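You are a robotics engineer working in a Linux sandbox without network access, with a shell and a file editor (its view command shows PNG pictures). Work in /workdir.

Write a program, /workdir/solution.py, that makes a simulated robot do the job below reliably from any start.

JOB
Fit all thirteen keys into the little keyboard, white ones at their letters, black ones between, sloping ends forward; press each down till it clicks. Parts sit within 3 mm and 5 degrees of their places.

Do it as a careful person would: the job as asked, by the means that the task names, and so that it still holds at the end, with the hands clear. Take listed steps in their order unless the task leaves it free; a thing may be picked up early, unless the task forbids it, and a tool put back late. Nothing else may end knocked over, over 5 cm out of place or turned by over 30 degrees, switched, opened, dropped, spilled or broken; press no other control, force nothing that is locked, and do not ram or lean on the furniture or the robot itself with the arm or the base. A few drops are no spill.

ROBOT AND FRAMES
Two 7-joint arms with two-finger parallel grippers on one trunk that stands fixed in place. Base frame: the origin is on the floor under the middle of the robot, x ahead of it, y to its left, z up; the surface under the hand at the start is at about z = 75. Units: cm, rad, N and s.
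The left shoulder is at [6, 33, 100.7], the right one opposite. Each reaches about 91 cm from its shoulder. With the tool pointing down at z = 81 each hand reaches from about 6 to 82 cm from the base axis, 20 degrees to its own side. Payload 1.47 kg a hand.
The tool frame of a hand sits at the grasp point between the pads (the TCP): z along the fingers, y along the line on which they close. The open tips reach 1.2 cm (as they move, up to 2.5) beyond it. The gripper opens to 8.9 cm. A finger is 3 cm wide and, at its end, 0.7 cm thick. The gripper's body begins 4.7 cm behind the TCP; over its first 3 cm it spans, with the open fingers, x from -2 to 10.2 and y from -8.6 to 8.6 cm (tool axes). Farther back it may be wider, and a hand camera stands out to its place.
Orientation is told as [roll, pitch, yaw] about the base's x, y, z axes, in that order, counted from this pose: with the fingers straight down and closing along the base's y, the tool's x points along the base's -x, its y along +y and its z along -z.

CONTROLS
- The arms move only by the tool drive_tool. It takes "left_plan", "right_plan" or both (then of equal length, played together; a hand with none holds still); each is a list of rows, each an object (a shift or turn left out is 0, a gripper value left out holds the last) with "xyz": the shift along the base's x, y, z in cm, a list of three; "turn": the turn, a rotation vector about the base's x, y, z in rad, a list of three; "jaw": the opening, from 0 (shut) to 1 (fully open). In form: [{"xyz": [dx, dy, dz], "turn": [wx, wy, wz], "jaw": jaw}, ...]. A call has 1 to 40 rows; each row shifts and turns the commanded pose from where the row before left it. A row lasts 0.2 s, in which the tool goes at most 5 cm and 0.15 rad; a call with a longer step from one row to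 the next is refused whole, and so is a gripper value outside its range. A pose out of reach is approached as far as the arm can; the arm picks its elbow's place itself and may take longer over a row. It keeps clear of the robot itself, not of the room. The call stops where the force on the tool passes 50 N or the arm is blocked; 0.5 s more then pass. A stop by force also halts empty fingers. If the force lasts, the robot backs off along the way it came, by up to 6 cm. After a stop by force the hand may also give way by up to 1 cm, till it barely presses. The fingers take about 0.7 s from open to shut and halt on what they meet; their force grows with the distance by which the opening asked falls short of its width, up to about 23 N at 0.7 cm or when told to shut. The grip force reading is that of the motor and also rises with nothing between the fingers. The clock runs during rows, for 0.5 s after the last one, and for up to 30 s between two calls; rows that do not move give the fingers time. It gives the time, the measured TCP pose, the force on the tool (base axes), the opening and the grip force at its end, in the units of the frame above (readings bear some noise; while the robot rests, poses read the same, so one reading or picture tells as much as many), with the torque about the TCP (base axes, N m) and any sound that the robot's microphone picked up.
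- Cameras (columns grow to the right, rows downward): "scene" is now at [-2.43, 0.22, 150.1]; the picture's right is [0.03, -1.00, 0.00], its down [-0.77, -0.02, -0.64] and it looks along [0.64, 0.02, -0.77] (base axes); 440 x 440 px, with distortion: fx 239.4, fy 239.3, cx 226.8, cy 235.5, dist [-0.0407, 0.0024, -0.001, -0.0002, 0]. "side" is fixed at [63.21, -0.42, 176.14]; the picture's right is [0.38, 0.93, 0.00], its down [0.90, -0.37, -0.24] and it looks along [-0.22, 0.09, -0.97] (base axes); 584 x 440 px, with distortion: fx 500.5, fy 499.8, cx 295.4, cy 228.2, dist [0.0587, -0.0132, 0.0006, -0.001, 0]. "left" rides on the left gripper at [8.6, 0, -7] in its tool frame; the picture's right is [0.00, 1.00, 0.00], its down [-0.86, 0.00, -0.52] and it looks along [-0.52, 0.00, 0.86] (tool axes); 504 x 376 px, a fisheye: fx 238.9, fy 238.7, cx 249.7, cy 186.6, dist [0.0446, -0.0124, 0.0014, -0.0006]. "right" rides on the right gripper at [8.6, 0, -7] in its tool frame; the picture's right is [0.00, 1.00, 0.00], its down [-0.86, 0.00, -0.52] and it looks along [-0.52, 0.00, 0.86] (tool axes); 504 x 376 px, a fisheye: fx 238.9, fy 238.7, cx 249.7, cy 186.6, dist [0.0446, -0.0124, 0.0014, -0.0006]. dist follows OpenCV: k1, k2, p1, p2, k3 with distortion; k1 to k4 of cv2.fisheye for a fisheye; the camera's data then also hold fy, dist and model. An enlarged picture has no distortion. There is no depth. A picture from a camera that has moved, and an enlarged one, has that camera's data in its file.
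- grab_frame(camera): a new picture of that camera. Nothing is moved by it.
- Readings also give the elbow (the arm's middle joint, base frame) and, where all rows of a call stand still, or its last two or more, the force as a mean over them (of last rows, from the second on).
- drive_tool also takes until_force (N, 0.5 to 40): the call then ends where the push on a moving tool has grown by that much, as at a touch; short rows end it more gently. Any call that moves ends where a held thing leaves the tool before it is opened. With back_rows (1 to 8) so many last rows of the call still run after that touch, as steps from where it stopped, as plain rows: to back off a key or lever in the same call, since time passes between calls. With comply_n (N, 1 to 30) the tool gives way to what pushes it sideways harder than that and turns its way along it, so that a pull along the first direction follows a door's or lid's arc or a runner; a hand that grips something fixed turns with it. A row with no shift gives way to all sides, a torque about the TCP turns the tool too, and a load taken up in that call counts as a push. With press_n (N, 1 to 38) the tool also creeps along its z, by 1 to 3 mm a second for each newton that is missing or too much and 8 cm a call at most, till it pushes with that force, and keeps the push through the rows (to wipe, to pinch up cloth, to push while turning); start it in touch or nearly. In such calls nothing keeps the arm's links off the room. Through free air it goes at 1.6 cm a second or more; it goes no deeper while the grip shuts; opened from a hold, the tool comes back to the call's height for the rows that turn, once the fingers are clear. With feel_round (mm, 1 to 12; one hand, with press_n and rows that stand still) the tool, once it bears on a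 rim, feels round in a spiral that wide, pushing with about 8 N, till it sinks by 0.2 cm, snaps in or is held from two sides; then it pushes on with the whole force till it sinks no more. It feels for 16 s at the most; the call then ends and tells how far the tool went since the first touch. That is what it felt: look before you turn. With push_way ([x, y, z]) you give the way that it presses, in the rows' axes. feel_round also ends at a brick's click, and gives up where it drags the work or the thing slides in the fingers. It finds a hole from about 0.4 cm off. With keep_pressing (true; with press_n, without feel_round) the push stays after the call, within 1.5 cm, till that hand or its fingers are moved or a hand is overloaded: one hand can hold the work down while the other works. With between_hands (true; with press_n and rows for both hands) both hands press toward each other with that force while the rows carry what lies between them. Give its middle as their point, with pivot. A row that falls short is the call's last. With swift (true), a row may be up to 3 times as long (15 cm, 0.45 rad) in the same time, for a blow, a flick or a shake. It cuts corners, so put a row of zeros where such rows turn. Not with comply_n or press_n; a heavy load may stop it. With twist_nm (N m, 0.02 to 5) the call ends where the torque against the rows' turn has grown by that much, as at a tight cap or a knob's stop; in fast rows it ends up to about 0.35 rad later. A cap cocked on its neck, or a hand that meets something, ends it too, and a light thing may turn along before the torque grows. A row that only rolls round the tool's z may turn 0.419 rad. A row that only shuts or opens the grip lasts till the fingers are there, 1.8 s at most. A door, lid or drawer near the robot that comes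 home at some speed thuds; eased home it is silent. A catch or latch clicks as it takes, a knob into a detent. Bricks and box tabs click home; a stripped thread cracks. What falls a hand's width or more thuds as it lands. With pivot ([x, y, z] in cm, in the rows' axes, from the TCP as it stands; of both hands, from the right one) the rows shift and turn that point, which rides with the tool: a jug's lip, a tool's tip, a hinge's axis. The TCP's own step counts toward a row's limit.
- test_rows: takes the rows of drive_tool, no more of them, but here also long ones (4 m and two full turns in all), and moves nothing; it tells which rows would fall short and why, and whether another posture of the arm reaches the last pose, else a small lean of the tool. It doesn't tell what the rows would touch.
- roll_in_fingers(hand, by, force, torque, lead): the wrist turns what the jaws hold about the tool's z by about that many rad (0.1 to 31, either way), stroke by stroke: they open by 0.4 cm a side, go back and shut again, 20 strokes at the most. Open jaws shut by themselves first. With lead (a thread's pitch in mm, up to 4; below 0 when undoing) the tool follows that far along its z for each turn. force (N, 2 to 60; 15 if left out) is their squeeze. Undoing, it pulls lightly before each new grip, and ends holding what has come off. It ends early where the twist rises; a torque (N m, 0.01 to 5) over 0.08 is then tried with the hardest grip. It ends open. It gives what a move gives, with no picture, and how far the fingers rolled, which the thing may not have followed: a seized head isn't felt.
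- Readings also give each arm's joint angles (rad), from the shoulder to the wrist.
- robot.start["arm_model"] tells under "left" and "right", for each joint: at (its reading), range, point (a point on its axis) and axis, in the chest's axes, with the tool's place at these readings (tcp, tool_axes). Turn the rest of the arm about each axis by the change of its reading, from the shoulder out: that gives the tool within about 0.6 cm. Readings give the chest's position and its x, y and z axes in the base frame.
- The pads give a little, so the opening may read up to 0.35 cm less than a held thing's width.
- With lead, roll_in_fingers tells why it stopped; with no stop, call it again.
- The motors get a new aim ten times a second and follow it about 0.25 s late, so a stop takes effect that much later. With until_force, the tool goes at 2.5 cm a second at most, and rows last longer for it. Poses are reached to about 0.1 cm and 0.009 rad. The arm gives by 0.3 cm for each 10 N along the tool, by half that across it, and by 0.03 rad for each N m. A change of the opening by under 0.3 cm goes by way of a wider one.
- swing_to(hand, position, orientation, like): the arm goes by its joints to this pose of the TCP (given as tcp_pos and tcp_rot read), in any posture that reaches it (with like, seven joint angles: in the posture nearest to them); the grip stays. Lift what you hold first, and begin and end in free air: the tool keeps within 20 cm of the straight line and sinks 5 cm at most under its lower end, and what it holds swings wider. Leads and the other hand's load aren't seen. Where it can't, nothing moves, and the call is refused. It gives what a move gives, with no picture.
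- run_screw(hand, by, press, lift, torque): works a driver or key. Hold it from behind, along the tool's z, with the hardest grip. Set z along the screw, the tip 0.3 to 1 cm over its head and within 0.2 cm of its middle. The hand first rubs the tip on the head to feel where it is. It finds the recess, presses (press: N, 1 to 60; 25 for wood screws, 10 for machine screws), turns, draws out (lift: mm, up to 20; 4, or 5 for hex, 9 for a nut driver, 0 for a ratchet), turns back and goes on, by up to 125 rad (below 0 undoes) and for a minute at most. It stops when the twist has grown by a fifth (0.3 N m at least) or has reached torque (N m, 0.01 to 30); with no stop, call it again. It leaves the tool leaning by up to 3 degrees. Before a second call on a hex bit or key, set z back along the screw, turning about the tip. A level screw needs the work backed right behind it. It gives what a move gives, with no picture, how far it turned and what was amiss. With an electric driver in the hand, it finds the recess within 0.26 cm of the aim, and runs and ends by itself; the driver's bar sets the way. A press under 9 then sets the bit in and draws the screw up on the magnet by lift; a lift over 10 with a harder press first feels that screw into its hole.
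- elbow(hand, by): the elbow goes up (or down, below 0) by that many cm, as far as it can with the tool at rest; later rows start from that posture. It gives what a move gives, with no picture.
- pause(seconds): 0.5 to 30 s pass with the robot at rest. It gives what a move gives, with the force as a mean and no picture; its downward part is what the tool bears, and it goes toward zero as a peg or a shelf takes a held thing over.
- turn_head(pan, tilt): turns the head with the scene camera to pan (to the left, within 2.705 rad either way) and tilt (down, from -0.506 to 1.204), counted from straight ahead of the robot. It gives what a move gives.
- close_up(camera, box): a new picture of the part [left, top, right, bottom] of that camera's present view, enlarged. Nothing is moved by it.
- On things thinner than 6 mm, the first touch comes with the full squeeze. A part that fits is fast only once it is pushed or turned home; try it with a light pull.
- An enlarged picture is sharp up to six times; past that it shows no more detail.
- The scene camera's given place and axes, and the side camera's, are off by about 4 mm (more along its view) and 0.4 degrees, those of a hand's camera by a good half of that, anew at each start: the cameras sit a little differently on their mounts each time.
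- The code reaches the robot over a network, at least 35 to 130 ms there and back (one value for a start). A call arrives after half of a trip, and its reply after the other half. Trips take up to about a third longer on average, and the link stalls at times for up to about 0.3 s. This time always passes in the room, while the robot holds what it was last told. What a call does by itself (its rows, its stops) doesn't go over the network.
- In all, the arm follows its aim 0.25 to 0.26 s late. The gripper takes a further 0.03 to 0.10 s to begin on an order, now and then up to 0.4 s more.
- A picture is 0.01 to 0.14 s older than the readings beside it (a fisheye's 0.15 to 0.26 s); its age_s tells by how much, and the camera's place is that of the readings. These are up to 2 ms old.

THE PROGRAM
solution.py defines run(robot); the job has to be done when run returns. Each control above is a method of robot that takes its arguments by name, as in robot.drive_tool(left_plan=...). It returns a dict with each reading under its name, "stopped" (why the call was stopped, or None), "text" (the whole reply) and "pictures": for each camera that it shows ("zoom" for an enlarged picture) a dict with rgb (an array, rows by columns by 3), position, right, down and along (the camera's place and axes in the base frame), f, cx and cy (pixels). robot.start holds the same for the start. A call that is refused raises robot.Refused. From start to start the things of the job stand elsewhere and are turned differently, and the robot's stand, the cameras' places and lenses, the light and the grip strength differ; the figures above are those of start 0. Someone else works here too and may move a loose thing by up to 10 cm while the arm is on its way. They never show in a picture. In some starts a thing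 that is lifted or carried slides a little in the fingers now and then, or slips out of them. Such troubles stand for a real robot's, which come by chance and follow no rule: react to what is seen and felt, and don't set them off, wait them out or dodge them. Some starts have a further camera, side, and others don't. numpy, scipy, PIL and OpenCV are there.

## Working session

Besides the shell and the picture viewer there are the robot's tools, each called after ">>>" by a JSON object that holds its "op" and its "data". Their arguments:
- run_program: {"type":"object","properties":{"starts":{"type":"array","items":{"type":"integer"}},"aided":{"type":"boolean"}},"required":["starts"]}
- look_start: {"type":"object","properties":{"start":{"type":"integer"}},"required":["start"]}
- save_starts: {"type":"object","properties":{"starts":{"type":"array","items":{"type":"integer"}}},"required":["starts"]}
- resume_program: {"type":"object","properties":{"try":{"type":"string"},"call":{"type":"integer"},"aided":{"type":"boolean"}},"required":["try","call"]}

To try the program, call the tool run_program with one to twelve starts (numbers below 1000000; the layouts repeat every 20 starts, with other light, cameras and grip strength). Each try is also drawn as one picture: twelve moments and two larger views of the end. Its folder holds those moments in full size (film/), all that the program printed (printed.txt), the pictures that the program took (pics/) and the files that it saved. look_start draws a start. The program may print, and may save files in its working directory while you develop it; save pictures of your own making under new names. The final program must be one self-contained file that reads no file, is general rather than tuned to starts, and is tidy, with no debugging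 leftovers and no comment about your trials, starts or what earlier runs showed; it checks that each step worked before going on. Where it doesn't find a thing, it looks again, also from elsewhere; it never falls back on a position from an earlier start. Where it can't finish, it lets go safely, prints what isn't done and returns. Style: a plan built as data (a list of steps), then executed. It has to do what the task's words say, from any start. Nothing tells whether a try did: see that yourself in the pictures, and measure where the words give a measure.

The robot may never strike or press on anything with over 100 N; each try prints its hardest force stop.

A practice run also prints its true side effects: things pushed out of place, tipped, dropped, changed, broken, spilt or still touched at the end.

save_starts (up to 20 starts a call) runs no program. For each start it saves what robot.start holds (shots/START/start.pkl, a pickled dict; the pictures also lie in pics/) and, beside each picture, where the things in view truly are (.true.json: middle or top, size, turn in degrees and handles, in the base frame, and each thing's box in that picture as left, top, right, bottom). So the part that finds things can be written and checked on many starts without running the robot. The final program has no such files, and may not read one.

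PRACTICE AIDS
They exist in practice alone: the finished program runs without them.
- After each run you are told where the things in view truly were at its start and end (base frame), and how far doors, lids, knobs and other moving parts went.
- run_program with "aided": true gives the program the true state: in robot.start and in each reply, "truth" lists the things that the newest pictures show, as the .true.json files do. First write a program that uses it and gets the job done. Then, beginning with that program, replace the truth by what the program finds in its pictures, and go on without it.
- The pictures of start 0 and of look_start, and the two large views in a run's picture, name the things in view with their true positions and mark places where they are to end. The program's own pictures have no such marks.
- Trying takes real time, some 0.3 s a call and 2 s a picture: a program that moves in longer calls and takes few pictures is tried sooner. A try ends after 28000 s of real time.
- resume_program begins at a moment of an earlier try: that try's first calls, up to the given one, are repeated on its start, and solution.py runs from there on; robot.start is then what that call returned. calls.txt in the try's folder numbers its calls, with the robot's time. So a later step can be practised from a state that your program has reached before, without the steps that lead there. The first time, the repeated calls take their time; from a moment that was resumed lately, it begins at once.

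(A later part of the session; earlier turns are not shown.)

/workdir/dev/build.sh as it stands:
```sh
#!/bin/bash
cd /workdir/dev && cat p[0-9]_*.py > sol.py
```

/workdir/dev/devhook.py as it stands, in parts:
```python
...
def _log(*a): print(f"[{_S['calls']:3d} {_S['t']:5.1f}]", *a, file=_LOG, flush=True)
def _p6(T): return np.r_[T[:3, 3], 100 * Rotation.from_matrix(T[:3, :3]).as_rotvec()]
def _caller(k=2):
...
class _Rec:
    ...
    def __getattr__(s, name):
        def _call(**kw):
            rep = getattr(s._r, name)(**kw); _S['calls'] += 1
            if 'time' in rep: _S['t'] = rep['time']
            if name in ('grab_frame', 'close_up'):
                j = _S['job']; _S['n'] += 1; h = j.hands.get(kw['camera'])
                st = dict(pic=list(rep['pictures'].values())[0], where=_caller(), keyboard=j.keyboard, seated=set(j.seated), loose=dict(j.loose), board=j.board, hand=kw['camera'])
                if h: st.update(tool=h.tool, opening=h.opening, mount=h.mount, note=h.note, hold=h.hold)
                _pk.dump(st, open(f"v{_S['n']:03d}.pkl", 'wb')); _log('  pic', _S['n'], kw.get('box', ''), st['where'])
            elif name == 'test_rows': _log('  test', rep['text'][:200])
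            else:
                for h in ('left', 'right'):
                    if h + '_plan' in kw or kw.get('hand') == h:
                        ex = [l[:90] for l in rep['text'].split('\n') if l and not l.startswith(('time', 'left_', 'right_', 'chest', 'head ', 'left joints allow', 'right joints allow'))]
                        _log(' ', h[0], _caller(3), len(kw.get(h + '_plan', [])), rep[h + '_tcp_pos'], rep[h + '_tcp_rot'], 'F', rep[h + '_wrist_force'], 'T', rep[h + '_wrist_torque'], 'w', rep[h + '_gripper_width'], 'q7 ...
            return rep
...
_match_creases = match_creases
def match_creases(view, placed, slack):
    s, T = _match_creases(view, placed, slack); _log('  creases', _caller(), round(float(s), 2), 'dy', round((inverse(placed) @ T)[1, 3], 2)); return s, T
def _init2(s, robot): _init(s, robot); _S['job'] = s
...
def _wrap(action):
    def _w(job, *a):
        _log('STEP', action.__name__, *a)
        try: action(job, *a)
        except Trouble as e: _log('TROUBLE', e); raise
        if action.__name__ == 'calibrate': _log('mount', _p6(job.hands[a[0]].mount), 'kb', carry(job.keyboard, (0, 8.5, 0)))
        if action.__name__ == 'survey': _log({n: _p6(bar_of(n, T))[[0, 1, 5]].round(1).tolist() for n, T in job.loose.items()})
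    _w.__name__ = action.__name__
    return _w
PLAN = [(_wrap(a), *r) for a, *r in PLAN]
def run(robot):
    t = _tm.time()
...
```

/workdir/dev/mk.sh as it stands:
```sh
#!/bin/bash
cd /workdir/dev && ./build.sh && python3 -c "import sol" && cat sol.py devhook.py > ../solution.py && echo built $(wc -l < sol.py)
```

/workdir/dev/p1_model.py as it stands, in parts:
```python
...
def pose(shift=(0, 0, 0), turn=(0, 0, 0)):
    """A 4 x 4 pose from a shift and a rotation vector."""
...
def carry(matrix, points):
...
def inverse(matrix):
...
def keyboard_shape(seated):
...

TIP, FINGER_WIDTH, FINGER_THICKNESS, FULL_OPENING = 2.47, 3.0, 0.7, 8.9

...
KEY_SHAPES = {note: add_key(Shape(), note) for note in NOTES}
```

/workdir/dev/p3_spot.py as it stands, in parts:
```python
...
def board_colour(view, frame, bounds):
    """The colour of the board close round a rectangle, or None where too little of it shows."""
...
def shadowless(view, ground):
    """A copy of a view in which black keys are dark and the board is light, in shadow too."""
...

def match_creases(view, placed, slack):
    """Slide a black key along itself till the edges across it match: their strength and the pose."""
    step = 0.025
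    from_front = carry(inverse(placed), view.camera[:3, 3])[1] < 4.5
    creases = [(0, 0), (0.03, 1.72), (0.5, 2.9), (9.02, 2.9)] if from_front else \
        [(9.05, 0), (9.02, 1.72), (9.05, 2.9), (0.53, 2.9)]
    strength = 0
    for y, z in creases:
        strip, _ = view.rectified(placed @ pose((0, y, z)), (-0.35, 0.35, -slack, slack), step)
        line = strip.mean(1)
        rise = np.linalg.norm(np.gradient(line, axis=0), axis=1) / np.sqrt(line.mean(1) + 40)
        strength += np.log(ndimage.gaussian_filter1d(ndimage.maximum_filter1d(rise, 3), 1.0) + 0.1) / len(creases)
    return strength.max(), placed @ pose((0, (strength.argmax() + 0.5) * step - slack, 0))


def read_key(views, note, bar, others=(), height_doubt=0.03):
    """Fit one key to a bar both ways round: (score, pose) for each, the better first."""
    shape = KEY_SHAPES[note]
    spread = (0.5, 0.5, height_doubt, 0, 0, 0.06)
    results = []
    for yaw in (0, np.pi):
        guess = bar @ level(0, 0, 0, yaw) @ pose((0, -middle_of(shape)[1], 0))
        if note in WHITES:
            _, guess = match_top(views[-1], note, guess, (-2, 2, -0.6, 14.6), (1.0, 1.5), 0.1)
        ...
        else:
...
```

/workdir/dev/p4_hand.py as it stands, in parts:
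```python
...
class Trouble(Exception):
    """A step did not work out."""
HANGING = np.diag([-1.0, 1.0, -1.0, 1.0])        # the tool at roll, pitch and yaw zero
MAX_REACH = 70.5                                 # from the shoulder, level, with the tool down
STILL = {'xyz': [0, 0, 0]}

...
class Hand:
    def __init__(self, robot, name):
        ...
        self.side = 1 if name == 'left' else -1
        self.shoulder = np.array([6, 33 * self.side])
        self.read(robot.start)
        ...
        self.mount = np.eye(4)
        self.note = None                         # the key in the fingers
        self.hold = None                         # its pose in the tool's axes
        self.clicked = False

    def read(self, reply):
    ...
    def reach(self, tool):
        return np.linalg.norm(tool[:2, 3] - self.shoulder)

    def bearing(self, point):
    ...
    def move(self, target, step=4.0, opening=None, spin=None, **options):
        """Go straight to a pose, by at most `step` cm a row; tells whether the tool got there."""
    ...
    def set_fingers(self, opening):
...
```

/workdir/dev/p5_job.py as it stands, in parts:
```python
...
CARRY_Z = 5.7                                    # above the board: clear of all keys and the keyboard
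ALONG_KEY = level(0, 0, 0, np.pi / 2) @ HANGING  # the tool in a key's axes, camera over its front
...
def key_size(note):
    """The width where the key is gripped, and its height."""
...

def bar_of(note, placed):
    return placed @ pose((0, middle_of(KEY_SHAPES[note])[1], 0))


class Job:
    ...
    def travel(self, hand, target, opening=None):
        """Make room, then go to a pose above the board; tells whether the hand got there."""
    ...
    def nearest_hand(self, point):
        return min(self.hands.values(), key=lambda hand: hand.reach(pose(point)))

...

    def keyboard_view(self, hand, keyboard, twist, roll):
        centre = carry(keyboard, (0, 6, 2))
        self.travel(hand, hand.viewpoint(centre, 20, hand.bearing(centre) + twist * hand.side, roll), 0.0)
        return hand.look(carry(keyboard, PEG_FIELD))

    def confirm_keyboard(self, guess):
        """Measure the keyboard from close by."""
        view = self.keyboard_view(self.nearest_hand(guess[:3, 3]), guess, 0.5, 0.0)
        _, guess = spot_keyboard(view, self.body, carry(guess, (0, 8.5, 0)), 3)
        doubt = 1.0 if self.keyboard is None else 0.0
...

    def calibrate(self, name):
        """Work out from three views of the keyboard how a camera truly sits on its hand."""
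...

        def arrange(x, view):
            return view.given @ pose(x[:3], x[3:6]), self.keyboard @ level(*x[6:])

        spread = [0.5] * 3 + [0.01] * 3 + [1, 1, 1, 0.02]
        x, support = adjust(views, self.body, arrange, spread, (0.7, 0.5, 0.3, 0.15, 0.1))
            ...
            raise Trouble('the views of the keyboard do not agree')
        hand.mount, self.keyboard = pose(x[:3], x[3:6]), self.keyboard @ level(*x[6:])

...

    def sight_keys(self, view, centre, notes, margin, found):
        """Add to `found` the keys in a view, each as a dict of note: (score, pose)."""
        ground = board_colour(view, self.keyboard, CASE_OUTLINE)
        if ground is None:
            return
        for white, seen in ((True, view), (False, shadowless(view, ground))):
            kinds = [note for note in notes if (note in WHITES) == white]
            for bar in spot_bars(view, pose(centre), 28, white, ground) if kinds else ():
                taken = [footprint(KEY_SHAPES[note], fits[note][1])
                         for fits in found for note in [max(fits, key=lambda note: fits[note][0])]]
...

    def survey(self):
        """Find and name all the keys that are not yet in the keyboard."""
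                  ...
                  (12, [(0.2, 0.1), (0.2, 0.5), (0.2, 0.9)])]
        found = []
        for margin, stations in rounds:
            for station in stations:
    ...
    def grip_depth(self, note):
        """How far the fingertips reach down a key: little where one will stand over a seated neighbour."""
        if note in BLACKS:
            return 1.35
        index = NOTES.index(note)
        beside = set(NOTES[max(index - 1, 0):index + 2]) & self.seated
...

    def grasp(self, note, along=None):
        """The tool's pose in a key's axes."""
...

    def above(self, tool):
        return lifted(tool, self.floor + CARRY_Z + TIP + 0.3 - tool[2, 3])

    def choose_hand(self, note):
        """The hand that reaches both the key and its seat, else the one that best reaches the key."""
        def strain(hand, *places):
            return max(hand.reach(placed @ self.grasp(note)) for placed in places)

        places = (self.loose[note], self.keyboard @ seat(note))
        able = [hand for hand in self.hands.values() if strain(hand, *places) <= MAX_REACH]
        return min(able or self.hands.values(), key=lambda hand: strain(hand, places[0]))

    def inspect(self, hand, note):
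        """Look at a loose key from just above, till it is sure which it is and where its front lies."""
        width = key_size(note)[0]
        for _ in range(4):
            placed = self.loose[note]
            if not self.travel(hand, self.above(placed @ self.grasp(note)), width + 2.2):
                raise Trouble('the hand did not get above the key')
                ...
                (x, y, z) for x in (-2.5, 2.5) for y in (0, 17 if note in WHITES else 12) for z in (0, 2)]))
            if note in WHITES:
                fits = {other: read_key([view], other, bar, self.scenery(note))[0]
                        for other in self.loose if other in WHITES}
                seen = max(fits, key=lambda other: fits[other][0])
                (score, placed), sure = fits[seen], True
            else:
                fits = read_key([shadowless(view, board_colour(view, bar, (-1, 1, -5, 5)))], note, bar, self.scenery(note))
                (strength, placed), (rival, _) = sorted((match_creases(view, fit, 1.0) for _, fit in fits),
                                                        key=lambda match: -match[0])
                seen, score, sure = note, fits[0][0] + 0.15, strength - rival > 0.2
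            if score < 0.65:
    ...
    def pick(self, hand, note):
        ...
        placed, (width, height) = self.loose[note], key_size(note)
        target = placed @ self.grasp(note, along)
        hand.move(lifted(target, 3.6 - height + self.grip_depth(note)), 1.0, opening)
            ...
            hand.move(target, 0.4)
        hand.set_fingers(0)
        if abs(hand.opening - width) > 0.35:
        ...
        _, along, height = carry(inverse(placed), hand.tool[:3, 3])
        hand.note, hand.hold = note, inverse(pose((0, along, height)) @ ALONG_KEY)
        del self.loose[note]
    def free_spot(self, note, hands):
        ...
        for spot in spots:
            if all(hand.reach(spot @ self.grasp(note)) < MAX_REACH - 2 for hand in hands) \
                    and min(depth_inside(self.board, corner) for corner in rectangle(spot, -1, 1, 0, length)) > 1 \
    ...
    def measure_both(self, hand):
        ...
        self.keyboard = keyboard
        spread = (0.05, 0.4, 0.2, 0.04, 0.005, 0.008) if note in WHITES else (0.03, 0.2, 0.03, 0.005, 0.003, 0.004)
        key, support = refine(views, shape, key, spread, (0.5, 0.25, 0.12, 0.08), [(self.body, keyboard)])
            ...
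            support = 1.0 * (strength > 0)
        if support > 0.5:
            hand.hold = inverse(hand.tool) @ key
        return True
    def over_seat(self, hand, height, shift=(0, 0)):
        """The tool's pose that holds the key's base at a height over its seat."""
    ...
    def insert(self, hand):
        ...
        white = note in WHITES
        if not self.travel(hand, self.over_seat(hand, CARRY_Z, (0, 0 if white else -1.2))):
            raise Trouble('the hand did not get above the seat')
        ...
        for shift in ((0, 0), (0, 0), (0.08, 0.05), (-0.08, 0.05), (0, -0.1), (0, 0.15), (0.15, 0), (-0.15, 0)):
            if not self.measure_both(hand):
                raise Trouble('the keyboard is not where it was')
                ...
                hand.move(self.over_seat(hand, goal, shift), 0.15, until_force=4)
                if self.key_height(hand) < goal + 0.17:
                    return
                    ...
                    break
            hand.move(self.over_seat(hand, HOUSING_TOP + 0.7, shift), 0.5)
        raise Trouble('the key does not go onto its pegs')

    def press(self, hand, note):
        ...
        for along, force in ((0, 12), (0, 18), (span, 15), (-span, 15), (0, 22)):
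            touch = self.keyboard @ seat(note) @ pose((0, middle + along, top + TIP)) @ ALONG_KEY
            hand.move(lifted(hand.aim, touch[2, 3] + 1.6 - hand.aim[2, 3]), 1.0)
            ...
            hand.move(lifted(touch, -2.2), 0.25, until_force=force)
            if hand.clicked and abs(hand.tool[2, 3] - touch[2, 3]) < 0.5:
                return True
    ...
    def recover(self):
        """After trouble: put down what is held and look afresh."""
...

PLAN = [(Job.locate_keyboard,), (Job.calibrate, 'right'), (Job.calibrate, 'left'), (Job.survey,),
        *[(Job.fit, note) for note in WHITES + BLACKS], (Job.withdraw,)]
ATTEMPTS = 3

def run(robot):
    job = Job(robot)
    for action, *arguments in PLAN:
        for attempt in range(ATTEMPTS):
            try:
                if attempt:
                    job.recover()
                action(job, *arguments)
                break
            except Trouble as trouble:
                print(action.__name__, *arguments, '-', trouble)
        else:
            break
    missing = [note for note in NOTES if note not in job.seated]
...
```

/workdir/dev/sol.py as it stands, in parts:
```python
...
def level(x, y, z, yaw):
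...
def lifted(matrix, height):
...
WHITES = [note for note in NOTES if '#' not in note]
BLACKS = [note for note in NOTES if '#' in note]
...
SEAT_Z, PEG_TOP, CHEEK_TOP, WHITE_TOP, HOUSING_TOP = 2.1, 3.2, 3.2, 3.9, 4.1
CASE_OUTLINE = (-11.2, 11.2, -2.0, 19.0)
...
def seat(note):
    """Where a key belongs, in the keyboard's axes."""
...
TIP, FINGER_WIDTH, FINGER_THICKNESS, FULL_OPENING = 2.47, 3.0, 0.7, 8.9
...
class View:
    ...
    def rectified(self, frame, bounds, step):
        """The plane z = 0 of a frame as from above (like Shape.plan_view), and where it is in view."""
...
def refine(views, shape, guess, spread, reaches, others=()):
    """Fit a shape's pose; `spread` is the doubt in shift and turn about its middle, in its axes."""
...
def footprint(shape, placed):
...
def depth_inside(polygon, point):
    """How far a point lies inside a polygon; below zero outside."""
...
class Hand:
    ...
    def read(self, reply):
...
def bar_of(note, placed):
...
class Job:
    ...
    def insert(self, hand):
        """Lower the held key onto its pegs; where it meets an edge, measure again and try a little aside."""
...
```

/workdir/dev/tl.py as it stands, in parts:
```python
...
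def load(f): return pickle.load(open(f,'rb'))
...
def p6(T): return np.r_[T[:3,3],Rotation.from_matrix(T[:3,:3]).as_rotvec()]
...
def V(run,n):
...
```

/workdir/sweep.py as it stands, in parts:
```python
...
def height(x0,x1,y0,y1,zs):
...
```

```bash
cd /workdir && python3 - <<'EOF'
def sub(p,pairs):
    s=open(p).read()
    for a,b in pairs:
        if isinstance(a,tuple):
            i=s.index(a[0]); j=s.index(a[1],i); s=s[:i]+b+s[j:]
        else:
            assert s.count(a)==1,(p,a,s.count(a)); s=s.replace(a,b)
    open(p,'w').write(s)
open('dev/ed.py','w').write('''def sub(p,pairs):
    s=open(p).read()
    for a,b in pairs:
        if isinstance(a,tuple):
            assert s.count(a[0])==1,(p,a[0],s.count(a[0]))
            i=s.index(a[0]); j=s.index(a[1],i) if a[1] else len(s); s=s[:i]+b+s[j:]
        else:
            assert s.count(a)==1,(p,a,s.count(a)); s=s.replace(a,b)
    open(p,'w').write(s)
''')
sub('dev/p1_model.py',[("2.47, 3.0, 0.7, 8.9","2.45, 3.0, 0.7, 8.9")])
sub('dev/p3_spot.py',[(("def match_creases","def read_key"),'''def match_creases(view, placed, held):
    """Slide a black key along itself till the edges across it match: their strength and the pose.

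    A held key may also have sunk or pivoted between the fingers.
    """
    step, pivot = 0.025, np.array([4.5, 1.7])
    _, eye_y, eye_z = carry(inverse(placed), view.camera[:3, 3])
    creases = [(0, 0), (0.03, 1.72), (0.5, 2.9), (9.02, 2.9)] if eye_y < pivot[0] else \\
        [(9.05, 0), (9.02, 1.72), (9.05, 2.9), (0.53, 2.9)]
    line = view.rectified(placed @ pose((0, 0, 2.9)), (-0.3, 0.3, -4, 13), step)[0].mean(1)
    rise = np.linalg.norm(np.gradient(line, axis=0), axis=1) / np.sqrt(line.mean(1) + 40)
    ridge = np.log(ndimage.gaussian_filter1d(ndimage.maximum_filter1d(rise, 3), 1.0) + 0.1)
    shift, lift, pitch = np.meshgrid(np.linspace(-1, 1, 81), *(
        (np.linspace(-0.6, 0.6, 25), np.linspace(-0.2, 0.2, 81)) if held else (0, 0)))
    strength = -0.3 * lift ** 2 - 3 * pitch ** 2
    for y, z in creases - pivot:
        y, z = pivot[0] + shift + y - z * pitch, pivot[1] + lift + z + y * pitch
        seen_at = eye_y + (y - eye_y) * (eye_z - 2.9) / (eye_z - z)
        strength = strength + np.interp((seen_at + 4) / step - 0.5, np.arange(len(ridge)), ridge) / len(creases)
    best = strength.argmax()
    moved = pose((0, *pivot + (shift.flat[best], lift.flat[best])), (pitch.flat[best], 0, 0)) @ pose((0, *-pivot))
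    return strength.max(), placed @ moved


''')])
EOF
dev/build.sh; cat > dev/t9.py <<'EOF'
from tl import *
for r,ns in (('007_start1',(50,52,54,56,58,60,62,64,71,75,79,83,85)),('007_start2',(52,56,59,62,64,66))):
  for n in ns:
    v,d=V(r,n); K=d['tool']@d['hold']; note=d['note']
    if n in (50,71,75,79,83) or (r.endswith('2') and n in (52,56,59,62)): H=d['hold']
    K=d['tool']@H
    s,Q=match_creases(v,K,True); body=keyboard_shape(d['seated'])
    v0,_=V(r,n-1)
    Q2,sup=refine([v0,v],KEY_SHAPES[note],Q,(0.05,0,0,0,0.02,0.008),(0.25,0.12,0.08),[(body,d['keyboard'])])
    c=pose((0,4.5,1.7)); e=p6(inverse(K@c)@Q2@c)
    print(r[-1],n,d['hand'][0],note,round(s,2),round(sup,2),e)
EOF
cd dev; python3 t9.py
```

```text
1 50 l C# 0.77 0.85 [ 0.053  0.025 -0.4   -0.01   0.045 -0.004]
1 52 l C# 1.17 0.58 [ 0.063 -0.5    0.1    0.2   -0.026  0.013]
1 54 l C# 1.1 0.68 [ 0.123 -0.575  0.05   0.185  0.005 -0.017]
1 56 l C# 1.24 0.61 [ 0.041 -0.5   -0.     0.2    0.025  0.014]
1 58 l C# 1.08 0.86 [ 0.108 -0.425 -0.6    0.13  -0.038 -0.012]
1 60 l C# 1.05 0.86 [ 0.101 -0.75  -0.2    0.085 -0.003 -0.009]
1 62 l C# 1.08 0.87 [ 0.103 -0.575 -0.5    0.12   0.055 -0.009]
1 64 l C# 1.28 0.76 [ 0.071 -0.975 -0.5    0.2    0.057 -0.01 ]
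1 71 l C# 0.76 0.84 [ 0.052  0.025 -0.    -0.01  -0.003 -0.002]
1 75 l D# 0.68 0.83 [ 0.041  0.    -0.    -0.01   0.     0.   ]
1 79 r F# 0.98 0.92 [-0.115 -0.    -0.    -0.01  -0.024  0.003]
1 83 r G# 0.86 0.95 [-0.126  0.075 -0.05  -0.01  -0.034  0.003]
1 85 r G# 1.52 0.78 [-0.095 -0.275 -0.45   0.15  -0.028  0.007]
2 52 l C# 0.96 0.82 [ 0.112  0.05   0.049 -0.01   0.081 -0.004]
2 56 l D# 0.81 0.71 [ 0.116  0.075  0.05   0.    -0.01  -0.011]
2 59 r F# 0.88 0.85 [-0.045  0.025  0.1   -0.01  -0.047  0.003]
2 62 r G# 0.99 0.9 [-0.012 -0.     0.05  -0.01   0.011 -0.004]
2 64 r G# 1.68 0.65 [-0.006 -0.25  -0.4    0.16   0.012 -0.004]
2 66 r G# 1.67 0.63 [ 0.019 -0.275 -0.45   0.16  -0.064  0.008]
```

```bash
cd /workdir && python3 - <<'EOF'
import sys; sys.path.insert(0,'dev')
from ed import sub
sub('dev/p3_spot.py',[("    ridge = np.log(ndimage.gaussian_filter1d(ndimage.maximum_filter1d(rise, 3), 1.0) + 0.1)\n",
"    rise = ndimage.gaussian_filter1d(ndimage.maximum_filter1d(rise, 3), 1.0)\n    ridge = rise / (rise + 0.8)\n"),
("-0.3 * lift ** 2 - 3 * pitch ** 2","-0.1 * lift ** 2 - 1.5 * pitch ** 2")])
EOF
dev/build.sh; cd dev; python3 t9.py; cat > t7.py <<'EOF'
from tl import *
import os
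for r in ('006_start0','007_start1','007_start2','007_start3'):
  out=[]
  for f in sorted(glob.glob(f'../runs/{r}/v*.pkl')):
    n=int(f[-7:-4]); v,d=V(r,n)
    if 'inspect' not in d['where'] or len([k for k in d['seated'] if k in WHITES])<8: continue
    note=min(d['loose'],key=lambda k:np.linalg.norm(bar_of(k,d['loose'][k])[:2,3]-d['tool'][:2,3])); bar=bar_of(note,d['loose'][note])
    s=shadowless(v,board_colour(v,bar,(-1,1,-5,5)))
    fits=read_key([s],note,bar)
    m=sorted([match_creases(v,P,False) for _,P in fits],key=lambda x:-x[0])
    out.append(f"{n}:{fits[0][0]:.2f} {m[0][0]:.2f}/{m[1][0]:.2f} {np.degrees(p6(m[0][1])[5]):.0f}")
  print(r,' | '.join(out))
EOF
python3 t7.py
```

```text
1 50 l C# 0.71 0.82 [ 0.058 -0.    -0.35  -0.01   0.042 -0.005]
1 52 l C# 0.74 0.74 [ 0.118 -0.05  -0.25  -0.02  -0.003 -0.004]
1 54 l C# 0.73 0.84 [ 0.095 -0.425 -0.6    0.13  -0.004 -0.009]
1 56 l C# 0.75 0.61 [ 0.041 -0.5   -0.     0.2    0.025  0.014]
1 58 l C# 0.73 0.86 [ 0.108 -0.425 -0.6    0.13  -0.038 -0.012]
1 60 l C# 0.74 0.81 [ 0.104 -0.825 -0.1    0.07  -0.002 -0.009]
1 62 l C# 0.73 0.88 [ 0.103 -0.6   -0.45   0.11   0.051 -0.009]
1 64 l C# 0.77 0.76 [ 0.046 -0.925 -0.     0.06   0.053 -0.018]
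1 71 l C# 0.71 0.84 [ 0.052  0.025 -0.    -0.01  -0.003 -0.002]
1 75 l D# 0.69 0.83 [ 0.041  0.    -0.    -0.01   0.     0.   ]
1 79 r F# 0.75 0.92 [-0.115 -0.    -0.    -0.01  -0.024  0.003]
1 83 r G# 0.72 0.95 [-0.126  0.075 -0.05  -0.01  -0.034  0.003]
1 85 r G# 0.8 0.82 [-0.101 -0.35  -0.35   0.135 -0.03   0.007]
2 52 l C# 0.76 0.82 [ 0.112  0.05   0.049 -0.01   0.081 -0.004]
2 56 l D# 0.72 0.71 [ 0.116  0.075  0.05   0.    -0.01  -0.011]
2 59 r F# 0.73 0.85 [-0.045  0.025  0.1   -0.01  -0.047  0.003]
2 62 r G# 0.76 0.9 [-0.012 -0.     0.05  -0.01   0.011 -0.004]
2 64 r G# 0.82 0.77 [-0.006 -0.325 -0.3    0.145  0.016 -0.002]
2 66 r G# 0.82 0.72 [ 0.007 -0.35  -0.351  0.145 -0.079  0.   ]
006_start0 34:0.69 0.71/0.59 -85 | 35:0.90 0.69/0.42 -85 | 36:0.68 0.72/0.59 -85 | 37:0.91 0.70/0.53 -85 | 42:0.67 0.72/0.56 -85 | 43:0.94 0.70/0.48 -85 | 44:0.65 0.70/0.58 -85 | 45:0.89 0.69/0.54 -85 | 50:0.62 0.69/0.54 -85
007_start1 47:0.86 0.64/0.56 -85 | 48:0.91 0.65/0.44 -85 | 69:0.97 0.64/0.47 -96 | 72:0.89 0.65/0.58 -90 | 73:0.88 0.60/0.42 -90 | 76:0.87 0.65/0.54 -94 | 77:0.86 0.69/0.43 -94 | 80:0.87 0.62/0.51 -87 | 81:0.84 0.67/0.45 -87 | 86:0.81 0.53/0.45 -92 | 87:0.87 0.62/0.40 -92 | 95:0.21 0.40/0.30 -92 | 103:0.19 0.37/0.28 -92
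007_start2 40:0.86 0.67/0.56 -85 | 41:0.98 0.66/0.45 -85 | 49:0.85 0.66/0.53 -85 | 50:0.98 0.66/0.48 -85 | 53:0.85 0.66/0.58 -96 | 54:0.97 0.66/0.47 -96 | 57:0.94 0.72/0.54 -94 | 60:0.89 0.72/0.57 -87 | 67:0.61 0.69/0.51 83 | 72:0.26 0.29/0.25 -36 | 77:0.23 0.25/0.22 -39
007_start3 34:0.62 0.72/0.60 -86 | 35:0.85 0.66/0.50 -85 | 40:0.67 0.71/0.64 -97 | 41:0.93 0.68/0.51 -96 | 44:0.76 0.69/0.51 -94 | 49:0.62 0.71/0.57 -87 | 50:0.76 0.66/0.48 -87 | 55:0.86 0.71/0.52 -92
```

```bash
cd /workdir && python3 - <<'EOF'
import sys; sys.path.insert(0,'dev')
from ed import sub
sub('dev/p4_hand.py',[
("MAX_REACH = 70.5                                 # from the shoulder, level, with the tool down\n",
 "EASY_REACH, MAX_REACH = 61.8, 63.3               # from the shoulder to the wrist\n"),
("np.array([6, 33 * self.side])","np.array([6, 33 * self.side, 100.7])"),
("        return np.linalg.norm(tool[:2, 3] - self.shoulder)\n",
 '''        """How far the wrist, which stands off the tool's axis, must be from the shoulder."""
        x, y, z = carry(inverse(tool), self.shoulder)
        return np.hypot(np.hypot(x, y) - 7.6, z + 24.7)
'''),
("        self.hold = None                         # its pose in the tool's axes\n",
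 "        self.hold = None                         # its pose in the tool's axes\n        self.pitch = 0.0                         # how the tool leans along the key\n"),
])
sub('dev/p5_job.py',[
("def bar_of(note",'''def fingertips(along, height, pitch):
    """The tool's pose in a key's axes, with the lowest corner of the fingers at a height."""
    return pose((0, along, height + FINGER_WIDTH / 2 * abs(np.sin(pitch))), (pitch, 0, 0)) @ pose((0, 0, TIP)) @ ALONG_KEY


def bar_of(note'''),
("key=lambda hand: hand.reach(pose(point)))","key=lambda hand: np.linalg.norm(point - hand.shoulder))"),
("    def keyboard_view(self, hand, keyboard, twist, roll):","    def keyboard_view(self, hand, keyboard, twist, roll=0.0, pitch=0.0):"),
("twist * hand.side, roll), 0.0)","twist * hand.side, roll, pitch), 0.0)"),
("guess, 0.5, 0.0)\n","guess, 0.5, pitch=-0.15)\n"),
(("    def calibrate(self","        def arrange"),'''    def feel_height(self):
        """Touch a cheek of the keyboard to learn the true height of the board."""
        spots = [self.keyboard @ pose((x, 0, 0)) @ fingertips(7, CHEEK_TOP, 0) for x in (-10.35, 10.35)]
        hand, spot = min(itertools.product(self.hands.values(), spots), key=lambda pair: pair[0].reach(pair[1]))
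        if not self.travel(hand, self.above(spot), 0.0) or hand.move(lifted(spot, -1.2), 0.3, until_force=3) \\
                or abs(hand.tool[2, 3] - spot[2, 3]) > 1.0:
            raise Trouble('the keyboard was not felt where it was seen')
        self.keyboard = lifted(self.keyboard, hand.tool[2, 3] - spot[2, 3])

    def calibrate(self, name):
        """Work out from three views of the keyboard how a camera truly sits on its hand."""
        hand = self.hands[name]
        views = [self.keyboard_view(hand, self.keyboard, *stance)
                 for stance in ((2.2, 0, 0), (0.5, -0.35 * hand.side, 0), (0.5, 0, -0.25))]

'''),
("self.keyboard @ level(*x[6:])\n\n        spread = [0.5] * 3 + [0.01] * 3 + [1, 1, 1, 0.02]","self.keyboard @ level(*x[6:8], 0, x[8])\n\n        spread = [0.5] * 3 + [0.01] * 3 + [1, 1, 0.02]"),
("        hand.mount, self.keyboard = pose(x[:3], x[3:6]), self.keyboard @ level(*x[6:])","        hand.mount, self.keyboard = pose(x[:3], x[3:6]), arrange(x, views[0])[1]"),
(("                taken = [footprint","    def survey"),'''                if depth_inside(self.board, bar[:2, 3]) < -margin or taken(bar):
                    continue
                if white:
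                    fits = {note: read_key([seen], note, bar)[0] for note in kinds}
                else:
                    ways = read_key([seen], kinds[0], bar)
                    facing = max((placed for _, placed in ways), key=lambda placed: placed[0, 1])
                    fits = dict.fromkeys(kinds, (ways[0][0], facing))
                note = max(fits, key=lambda note: fits[note][0])
                if fits[note][0] > (0.75 if white else 0.6) and not taken(bar_of(note, fits[note][1])):
                    found.append(fits)
                    occupied.append(footprint(KEY_SHAPES[note], fits[note][1]))

'''),
("        ground = board_colour(view, self.keyboard, CASE_OUTLINE)\n        if ground is None:\n            return\n",
 '''        def taken(bar):
            return any(depth_inside(polygon, bar[:2, 3]) > -0.5 for polygon in occupied)

        ground = board_colour(view, self.keyboard, CASE_OUTLINE)
        if ground is None:
            return
'''),
("notes, margin, found):","notes, margin, found, occupied):"),
("centre, notes, margin, found)\n","centre, notes, margin, found, occupied)\n"),
("        found = []\n","        found, occupied = [], [footprint(self.body, self.keyboard)]\n"),
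("            return 1.35\n","            return 1.75\n"),
(("    def grasp(self","    def above"),'''    def grasp(self, note, pitch=0.0, along=None):
        """The tool's pose in a key's axes."""
        if along is None:
            along = 4.5 if note in BLACKS else 8.3
        return fingertips(along, key_size(note)[1] - self.grip_depth(note), pitch)

'''),
(("    def choose_hand","    def inspect"),'''    def choose_hand(self, note):
        """The hand that reaches the key and, if any does, its seat; it leans only where it has to."""
        def cost(option):
            hand, pitch = option
            near, far = (hand.reach(self.above(placed @ self.grasp(note, pitch)))
                         for placed in (self.loose[note], self.keyboard @ seat(note)))
            return near > MAX_REACH, far > MAX_REACH, max(near, far * (far <= MAX_REACH), EASY_REACH) + 4 * abs(pitch), near

        hand, hand.pitch = min(itertools.product(self.hands.values(), (0, 0.12, -0.12, 0.25, -0.25)), key=cost)
        return hand

'''),
("self.above(placed @ self.grasp(note)), width + 2.2)","self.above(placed @ self.grasp(note, hand.pitch)), width + 2.2)"),
("match_creases(view, fit, 1.0)","match_creases(view, fit, False)"),
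("strength - rival > 0.2","strength - rival > 0.1"),
(("        target = placed @ self.grasp(note, along)","        hand.set_fingers(0)"),'''        target = placed @ self.grasp(note, hand.pitch, along)
        hand.move(lifted(target, 3.6 - height + self.grip_depth(note)), 1.0, opening)
        if not any(hand.move(target, 0.4, until_force=6) for _ in range(2)):
            raise Trouble('the fingers met something on the way down')
        if abs(hand.tool[2, 3] - target[2, 3]) > 0.08:
            hand.move(target, 0.4)
'''),
("inverse(pose((0, along, height)) @ ALONG_KEY)","inverse(pose((0, along, height), (hand.pitch, 0, 0)) @ ALONG_KEY)"),
("hand.reach(spot @ self.grasp(note)) < MAX_REACH - 2","hand.reach(spot @ self.grasp(note)) < EASY_REACH"),
(("        spread = (0.05, 0.4, 0.2, 0.04","        if support > 0.5:\n            hand.hold"),'''        if note in WHITES:
            spread, reaches = (0.05, 0.4, 0.2, 0.04, 0.005, 0.008), (0.5, 0.25, 0.12, 0.08)
        else:
            _, key = match_creases(views[1], key, True)
            spread, reaches = (0.05, 0, 0, 0, 0.01, 0.006), (0.25, 0.12, 0.08)
        key, support = refine(views, shape, key, spread, reaches, [(self.body, keyboard)])
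'''),
(("        if not self.travel(hand, self.over_seat(hand, CARRY_Z, (0, 0","            if not self.measure_both"),'''        goal = 2.75 if white else 2.8
        for shift in ((0, 0), (0, 0), (0.08, 0.05), (-0.08, 0.05), (0, -0.1), (0, 0.15)):
            hover = self.over_seat(hand, CARRY_Z) if white else self.over_seat(hand, CARRY_Z + 0.5, (0, -1.3))
            if not self.travel(hand, hover):
                raise Trouble('the hand did not get above the seat')
'''),
("< goal + 0.17:","< 3.0:"),
("            hand.move(self.over_seat(hand, HOUSING_TOP + 0.7, shift), 0.5)\n",""),
("pose((0, middle + along, top + TIP)) @ ALONG_KEY","fingertips(middle + along, top, hand.pitch)"),
("touch[2, 3]) < 0.5:","touch[2, 3]) < 0.25:"),
("(Job.locate_keyboard,), ","(Job.locate_keyboard,), (Job.feel_height,), "),
("        else:\n            break\n    missing","    missing"),
("                if attempt:\n                    job.recover()\n","                if upset:\n                    job.recover()\n                upset = False\n"),
("                print(action.__name__, *arguments, '-', trouble)\n","                print(action.__name__, *arguments, '-', trouble)\n                upset = True\n"),
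("    job = Job(robot)\n","    job, upset = Job(robot), False\n"),
("ATTEMPTS = 3","ATTEMPTS = 2"),
])
sub('dev/devhook.py',[("def match_creases(view, placed, slack):\n    s, T = _match_creases(view, placed, slack); _log('  creases', _caller(), round(float(s), 2), 'dy', round((inverse(placed) @ T)[1, 3], 2))",
"def match_creases(view, placed, held):\n    c = pose((0, 4.5, 1.7)); s, T = _match_creases(view, placed, held); _log('  creases', _caller(), round(float(s), 2), _p6(inverse(placed @ c) @ T @ c)[1:4])"),
("                _pk.dump(st,","                st['truth'] = rep.get('truth')\n                _pk.dump(st,"),
("        except Trouble as e: _log('TROUBLE', e); raise\n","""        except Trouble as e:
            _log('TROUBLE', e)
            if 'truth' in job.robot.start:
                job.robot.pause(seconds=1.0); t = job.robot.grab_frame(camera='scene')['truth']; _S['n0'] = _S['n']
                _log('TRUTH', [(x['name'][:5], x['middle'], x.get('turn')) for x in t if 'middle' in x and ('piano' in x['name'] or 'little' in x['name'])])
            raise
"""),
("        if action.__name__ == 'calibrate'","        if action.__name__ == 'feel_height': _log('floor', job.floor)\n        if action.__name__ == 'calibrate'"),
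])
EOF
python3 - <<'EOF'
import json,glob
f=sorted(glob.glob('/workdir/shots/0/pics/*true.json')+glob.glob('/workdir/shots/0/*true.json'))[0]; d=json.load(open(f)); print(f, type(d), (d if isinstance(d,list) else list(d.items()))[:2])
EOF
dev/mk.sh
```

```text
/workdir/shots/0/pics/000_left.true.json <class 'dict'> [('time_s', 0.0), ('things', [{'name': 'little keyboard', 'centre': [49.8, 3.0, 77.8], 'size': [22.4, 21.0, 4.1], 'yaw': -90.0, 'tilt': 0, 'foot_top_z': [75.8, 79.9], 'box': [42, 80, 188, 215]}, {'name': 'long piano key', 'centre': [43.6, -24.0, 76.7], 'size': [2.2, 14.0, 1.8], 'yaw': -86.0, 'tilt': 0, 'foot_top_z': [75.8, 77.6], 'box': [-13, 89, 35, 167]}, {'name': 'long piano key', 'centre': [43.6, 24.5, 76.7], 'size': [2.2, 14.0, 1.8], 'yaw': -93.0, 'tilt': 0, 'foot_top_z': [75.8, 77.6], 'box': [232, 58, 251, 155]}, {'name': 'long piano key', 'centre': [43.6, -13.0, 76.7], 'size': [2.2, 14.0, 1.8], 'yaw': -88.0, 'tilt': 0, 'foot_top_z': [75.8, 77.6], 'box': [16, 81, 64, 165]}, {'name': 'long piano key', 'centre': [45.2, 35.7, 76.7], 'size': [2.2, 14.0, 1.8], 'yaw': 96.0, 'tilt': 0, 'foot_top_z': [75.8, 77.6], 'box': [305, 72, 326, 166]}, {'name': 'long piano key', 'centre': [43.6, -29.5, 76.7], 'size': [2.2, 14.0, 1.8], 'yaw': -92.0, 'tilt': 0, 'foot_top_z': [75.8, 77.6], 'box': [-23, 94, 18, 168]}, {'name': 'long piano key', 'centre': [43.6, 19.0, 76.7], 'size': [2.2, 14.0, 1.8], 'yaw': -92.0, 'tilt': 0, 'foot_top_z': [75.8, 77.6], 'box': [187, 59, 212, 156]}, {'name': 'long piano key', 'centre': [43.6, 30.0, 76.7], 'size': [2.2, 14.0, 1.8], 'yaw': -89.0, 'tilt': 0, 'foot_top_z': [75.8, 77.6], 'box': [268, 58, 293, 156]}, {'name': 'long piano key', 'centre': [43.6, -18.5, 76.7], 'size': [2.2, 14.0, 1.8], 'yaw': -93.0, 'tilt': 0, 'foot_top_z': [75.8, 77.6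], 'box': [2, 85, 48, 166]}, {'name': 'short piano key', 'centre': [58.5, 30.0, 77.2], 'size': [1.2, 9.1, 2.9], 'yaw': -85.0, 'tilt': 0, 'foot_top_z': [75.8, 78.7], 'box': [270, 169, 280, 224]}, {'name': 'short piano key', 'centre': [58.5, -14.5, 77.2], 'size': [1.2, 9.1, 2.9], 'yaw': -94.0, 'tilt': 0, 'foot_top_z': [75.8, 78.7], 'box': [45, 172, 70, 218]}, {'name': 'short piano key', 'centre': [58.5, 20.5, 77.2], 'size': [1.2, 9.1, 2.9], 'yaw': -96.0, 'tilt': 0, 'foot_top_z': [75.8, 78.7], 'box': [214, 169, 225, 224]}, {'name': 'short piano key', 'centre': [58.5, -19.5, 77.2], 'size': [1.2, 9.1, 2.9], 'yaw': -87.0, 'tilt': 0, 'foot_top_z': [75.8, 78.7], 'box': [30, 173, 55, 216]}, {'name': 'short piano key', 'centre': [58.5, -24.5, 77.2], 'size': [1.2, 9.1, 2.9], 'yaw': -92.0, 'tilt': 0, 'foot_top_z': [75.8, 78.7], 'box': [18, 173, 41, 215]}, {'name': 'work board', 'centre': [49.3, 3.0, 75.4], 'size': [88.0, 31.0, 0.8], 'yaw': -90.0, 'tilt': 0, 'foot_top_z': [75.0, 75.8], 'box': [-31, 52, 402, 216]}, {'name': 'tumbler', 'centre': [76.0, -25.0, 79.6], 'size': [8.0, 7.8, 9.2], 'yaw': -90.0, 'tilt': 0, 'foot_top_z': [75.0, 84.2], 'box': [28, 231, 77, 285]}])]
built 1135
```

```bash
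cd /workdir && python3 - <<'EOF'
import sys; sys.path.insert(0,'dev')
from ed import sub
sub('dev/devhook.py',[("                _log('TRUTH', [(x['name'][:5], x['middle'], x.get('turn')) for x in t if 'middle' in x and ('piano' in x['name'] or 'little' in x['name'])])\n",
"""                t = t['things'] if isinstance(t, dict) else t; kb = job.keyboard
                def _in(x): p = carry(inverse(kb), x['centre']); return abs(p[0]) < 9 and (abs(p[1] - 7) < .15 and abs(p[2] - 3) < .1 or abs(p[1] - 9.5) < .15 and abs(p[2] - 3.55) < .1) and x['tilt'] < 2
                _log('TRUTH', [(x['name'][:5], x['centre'], x['yaw'], x['tilt']) for x in t if 'centre' in x and ('piano' in x['name'] and not _in(x) or 'little' in x['name'])])
""")])
EOF
dev/mk.sh
```

```text
built 1135
```

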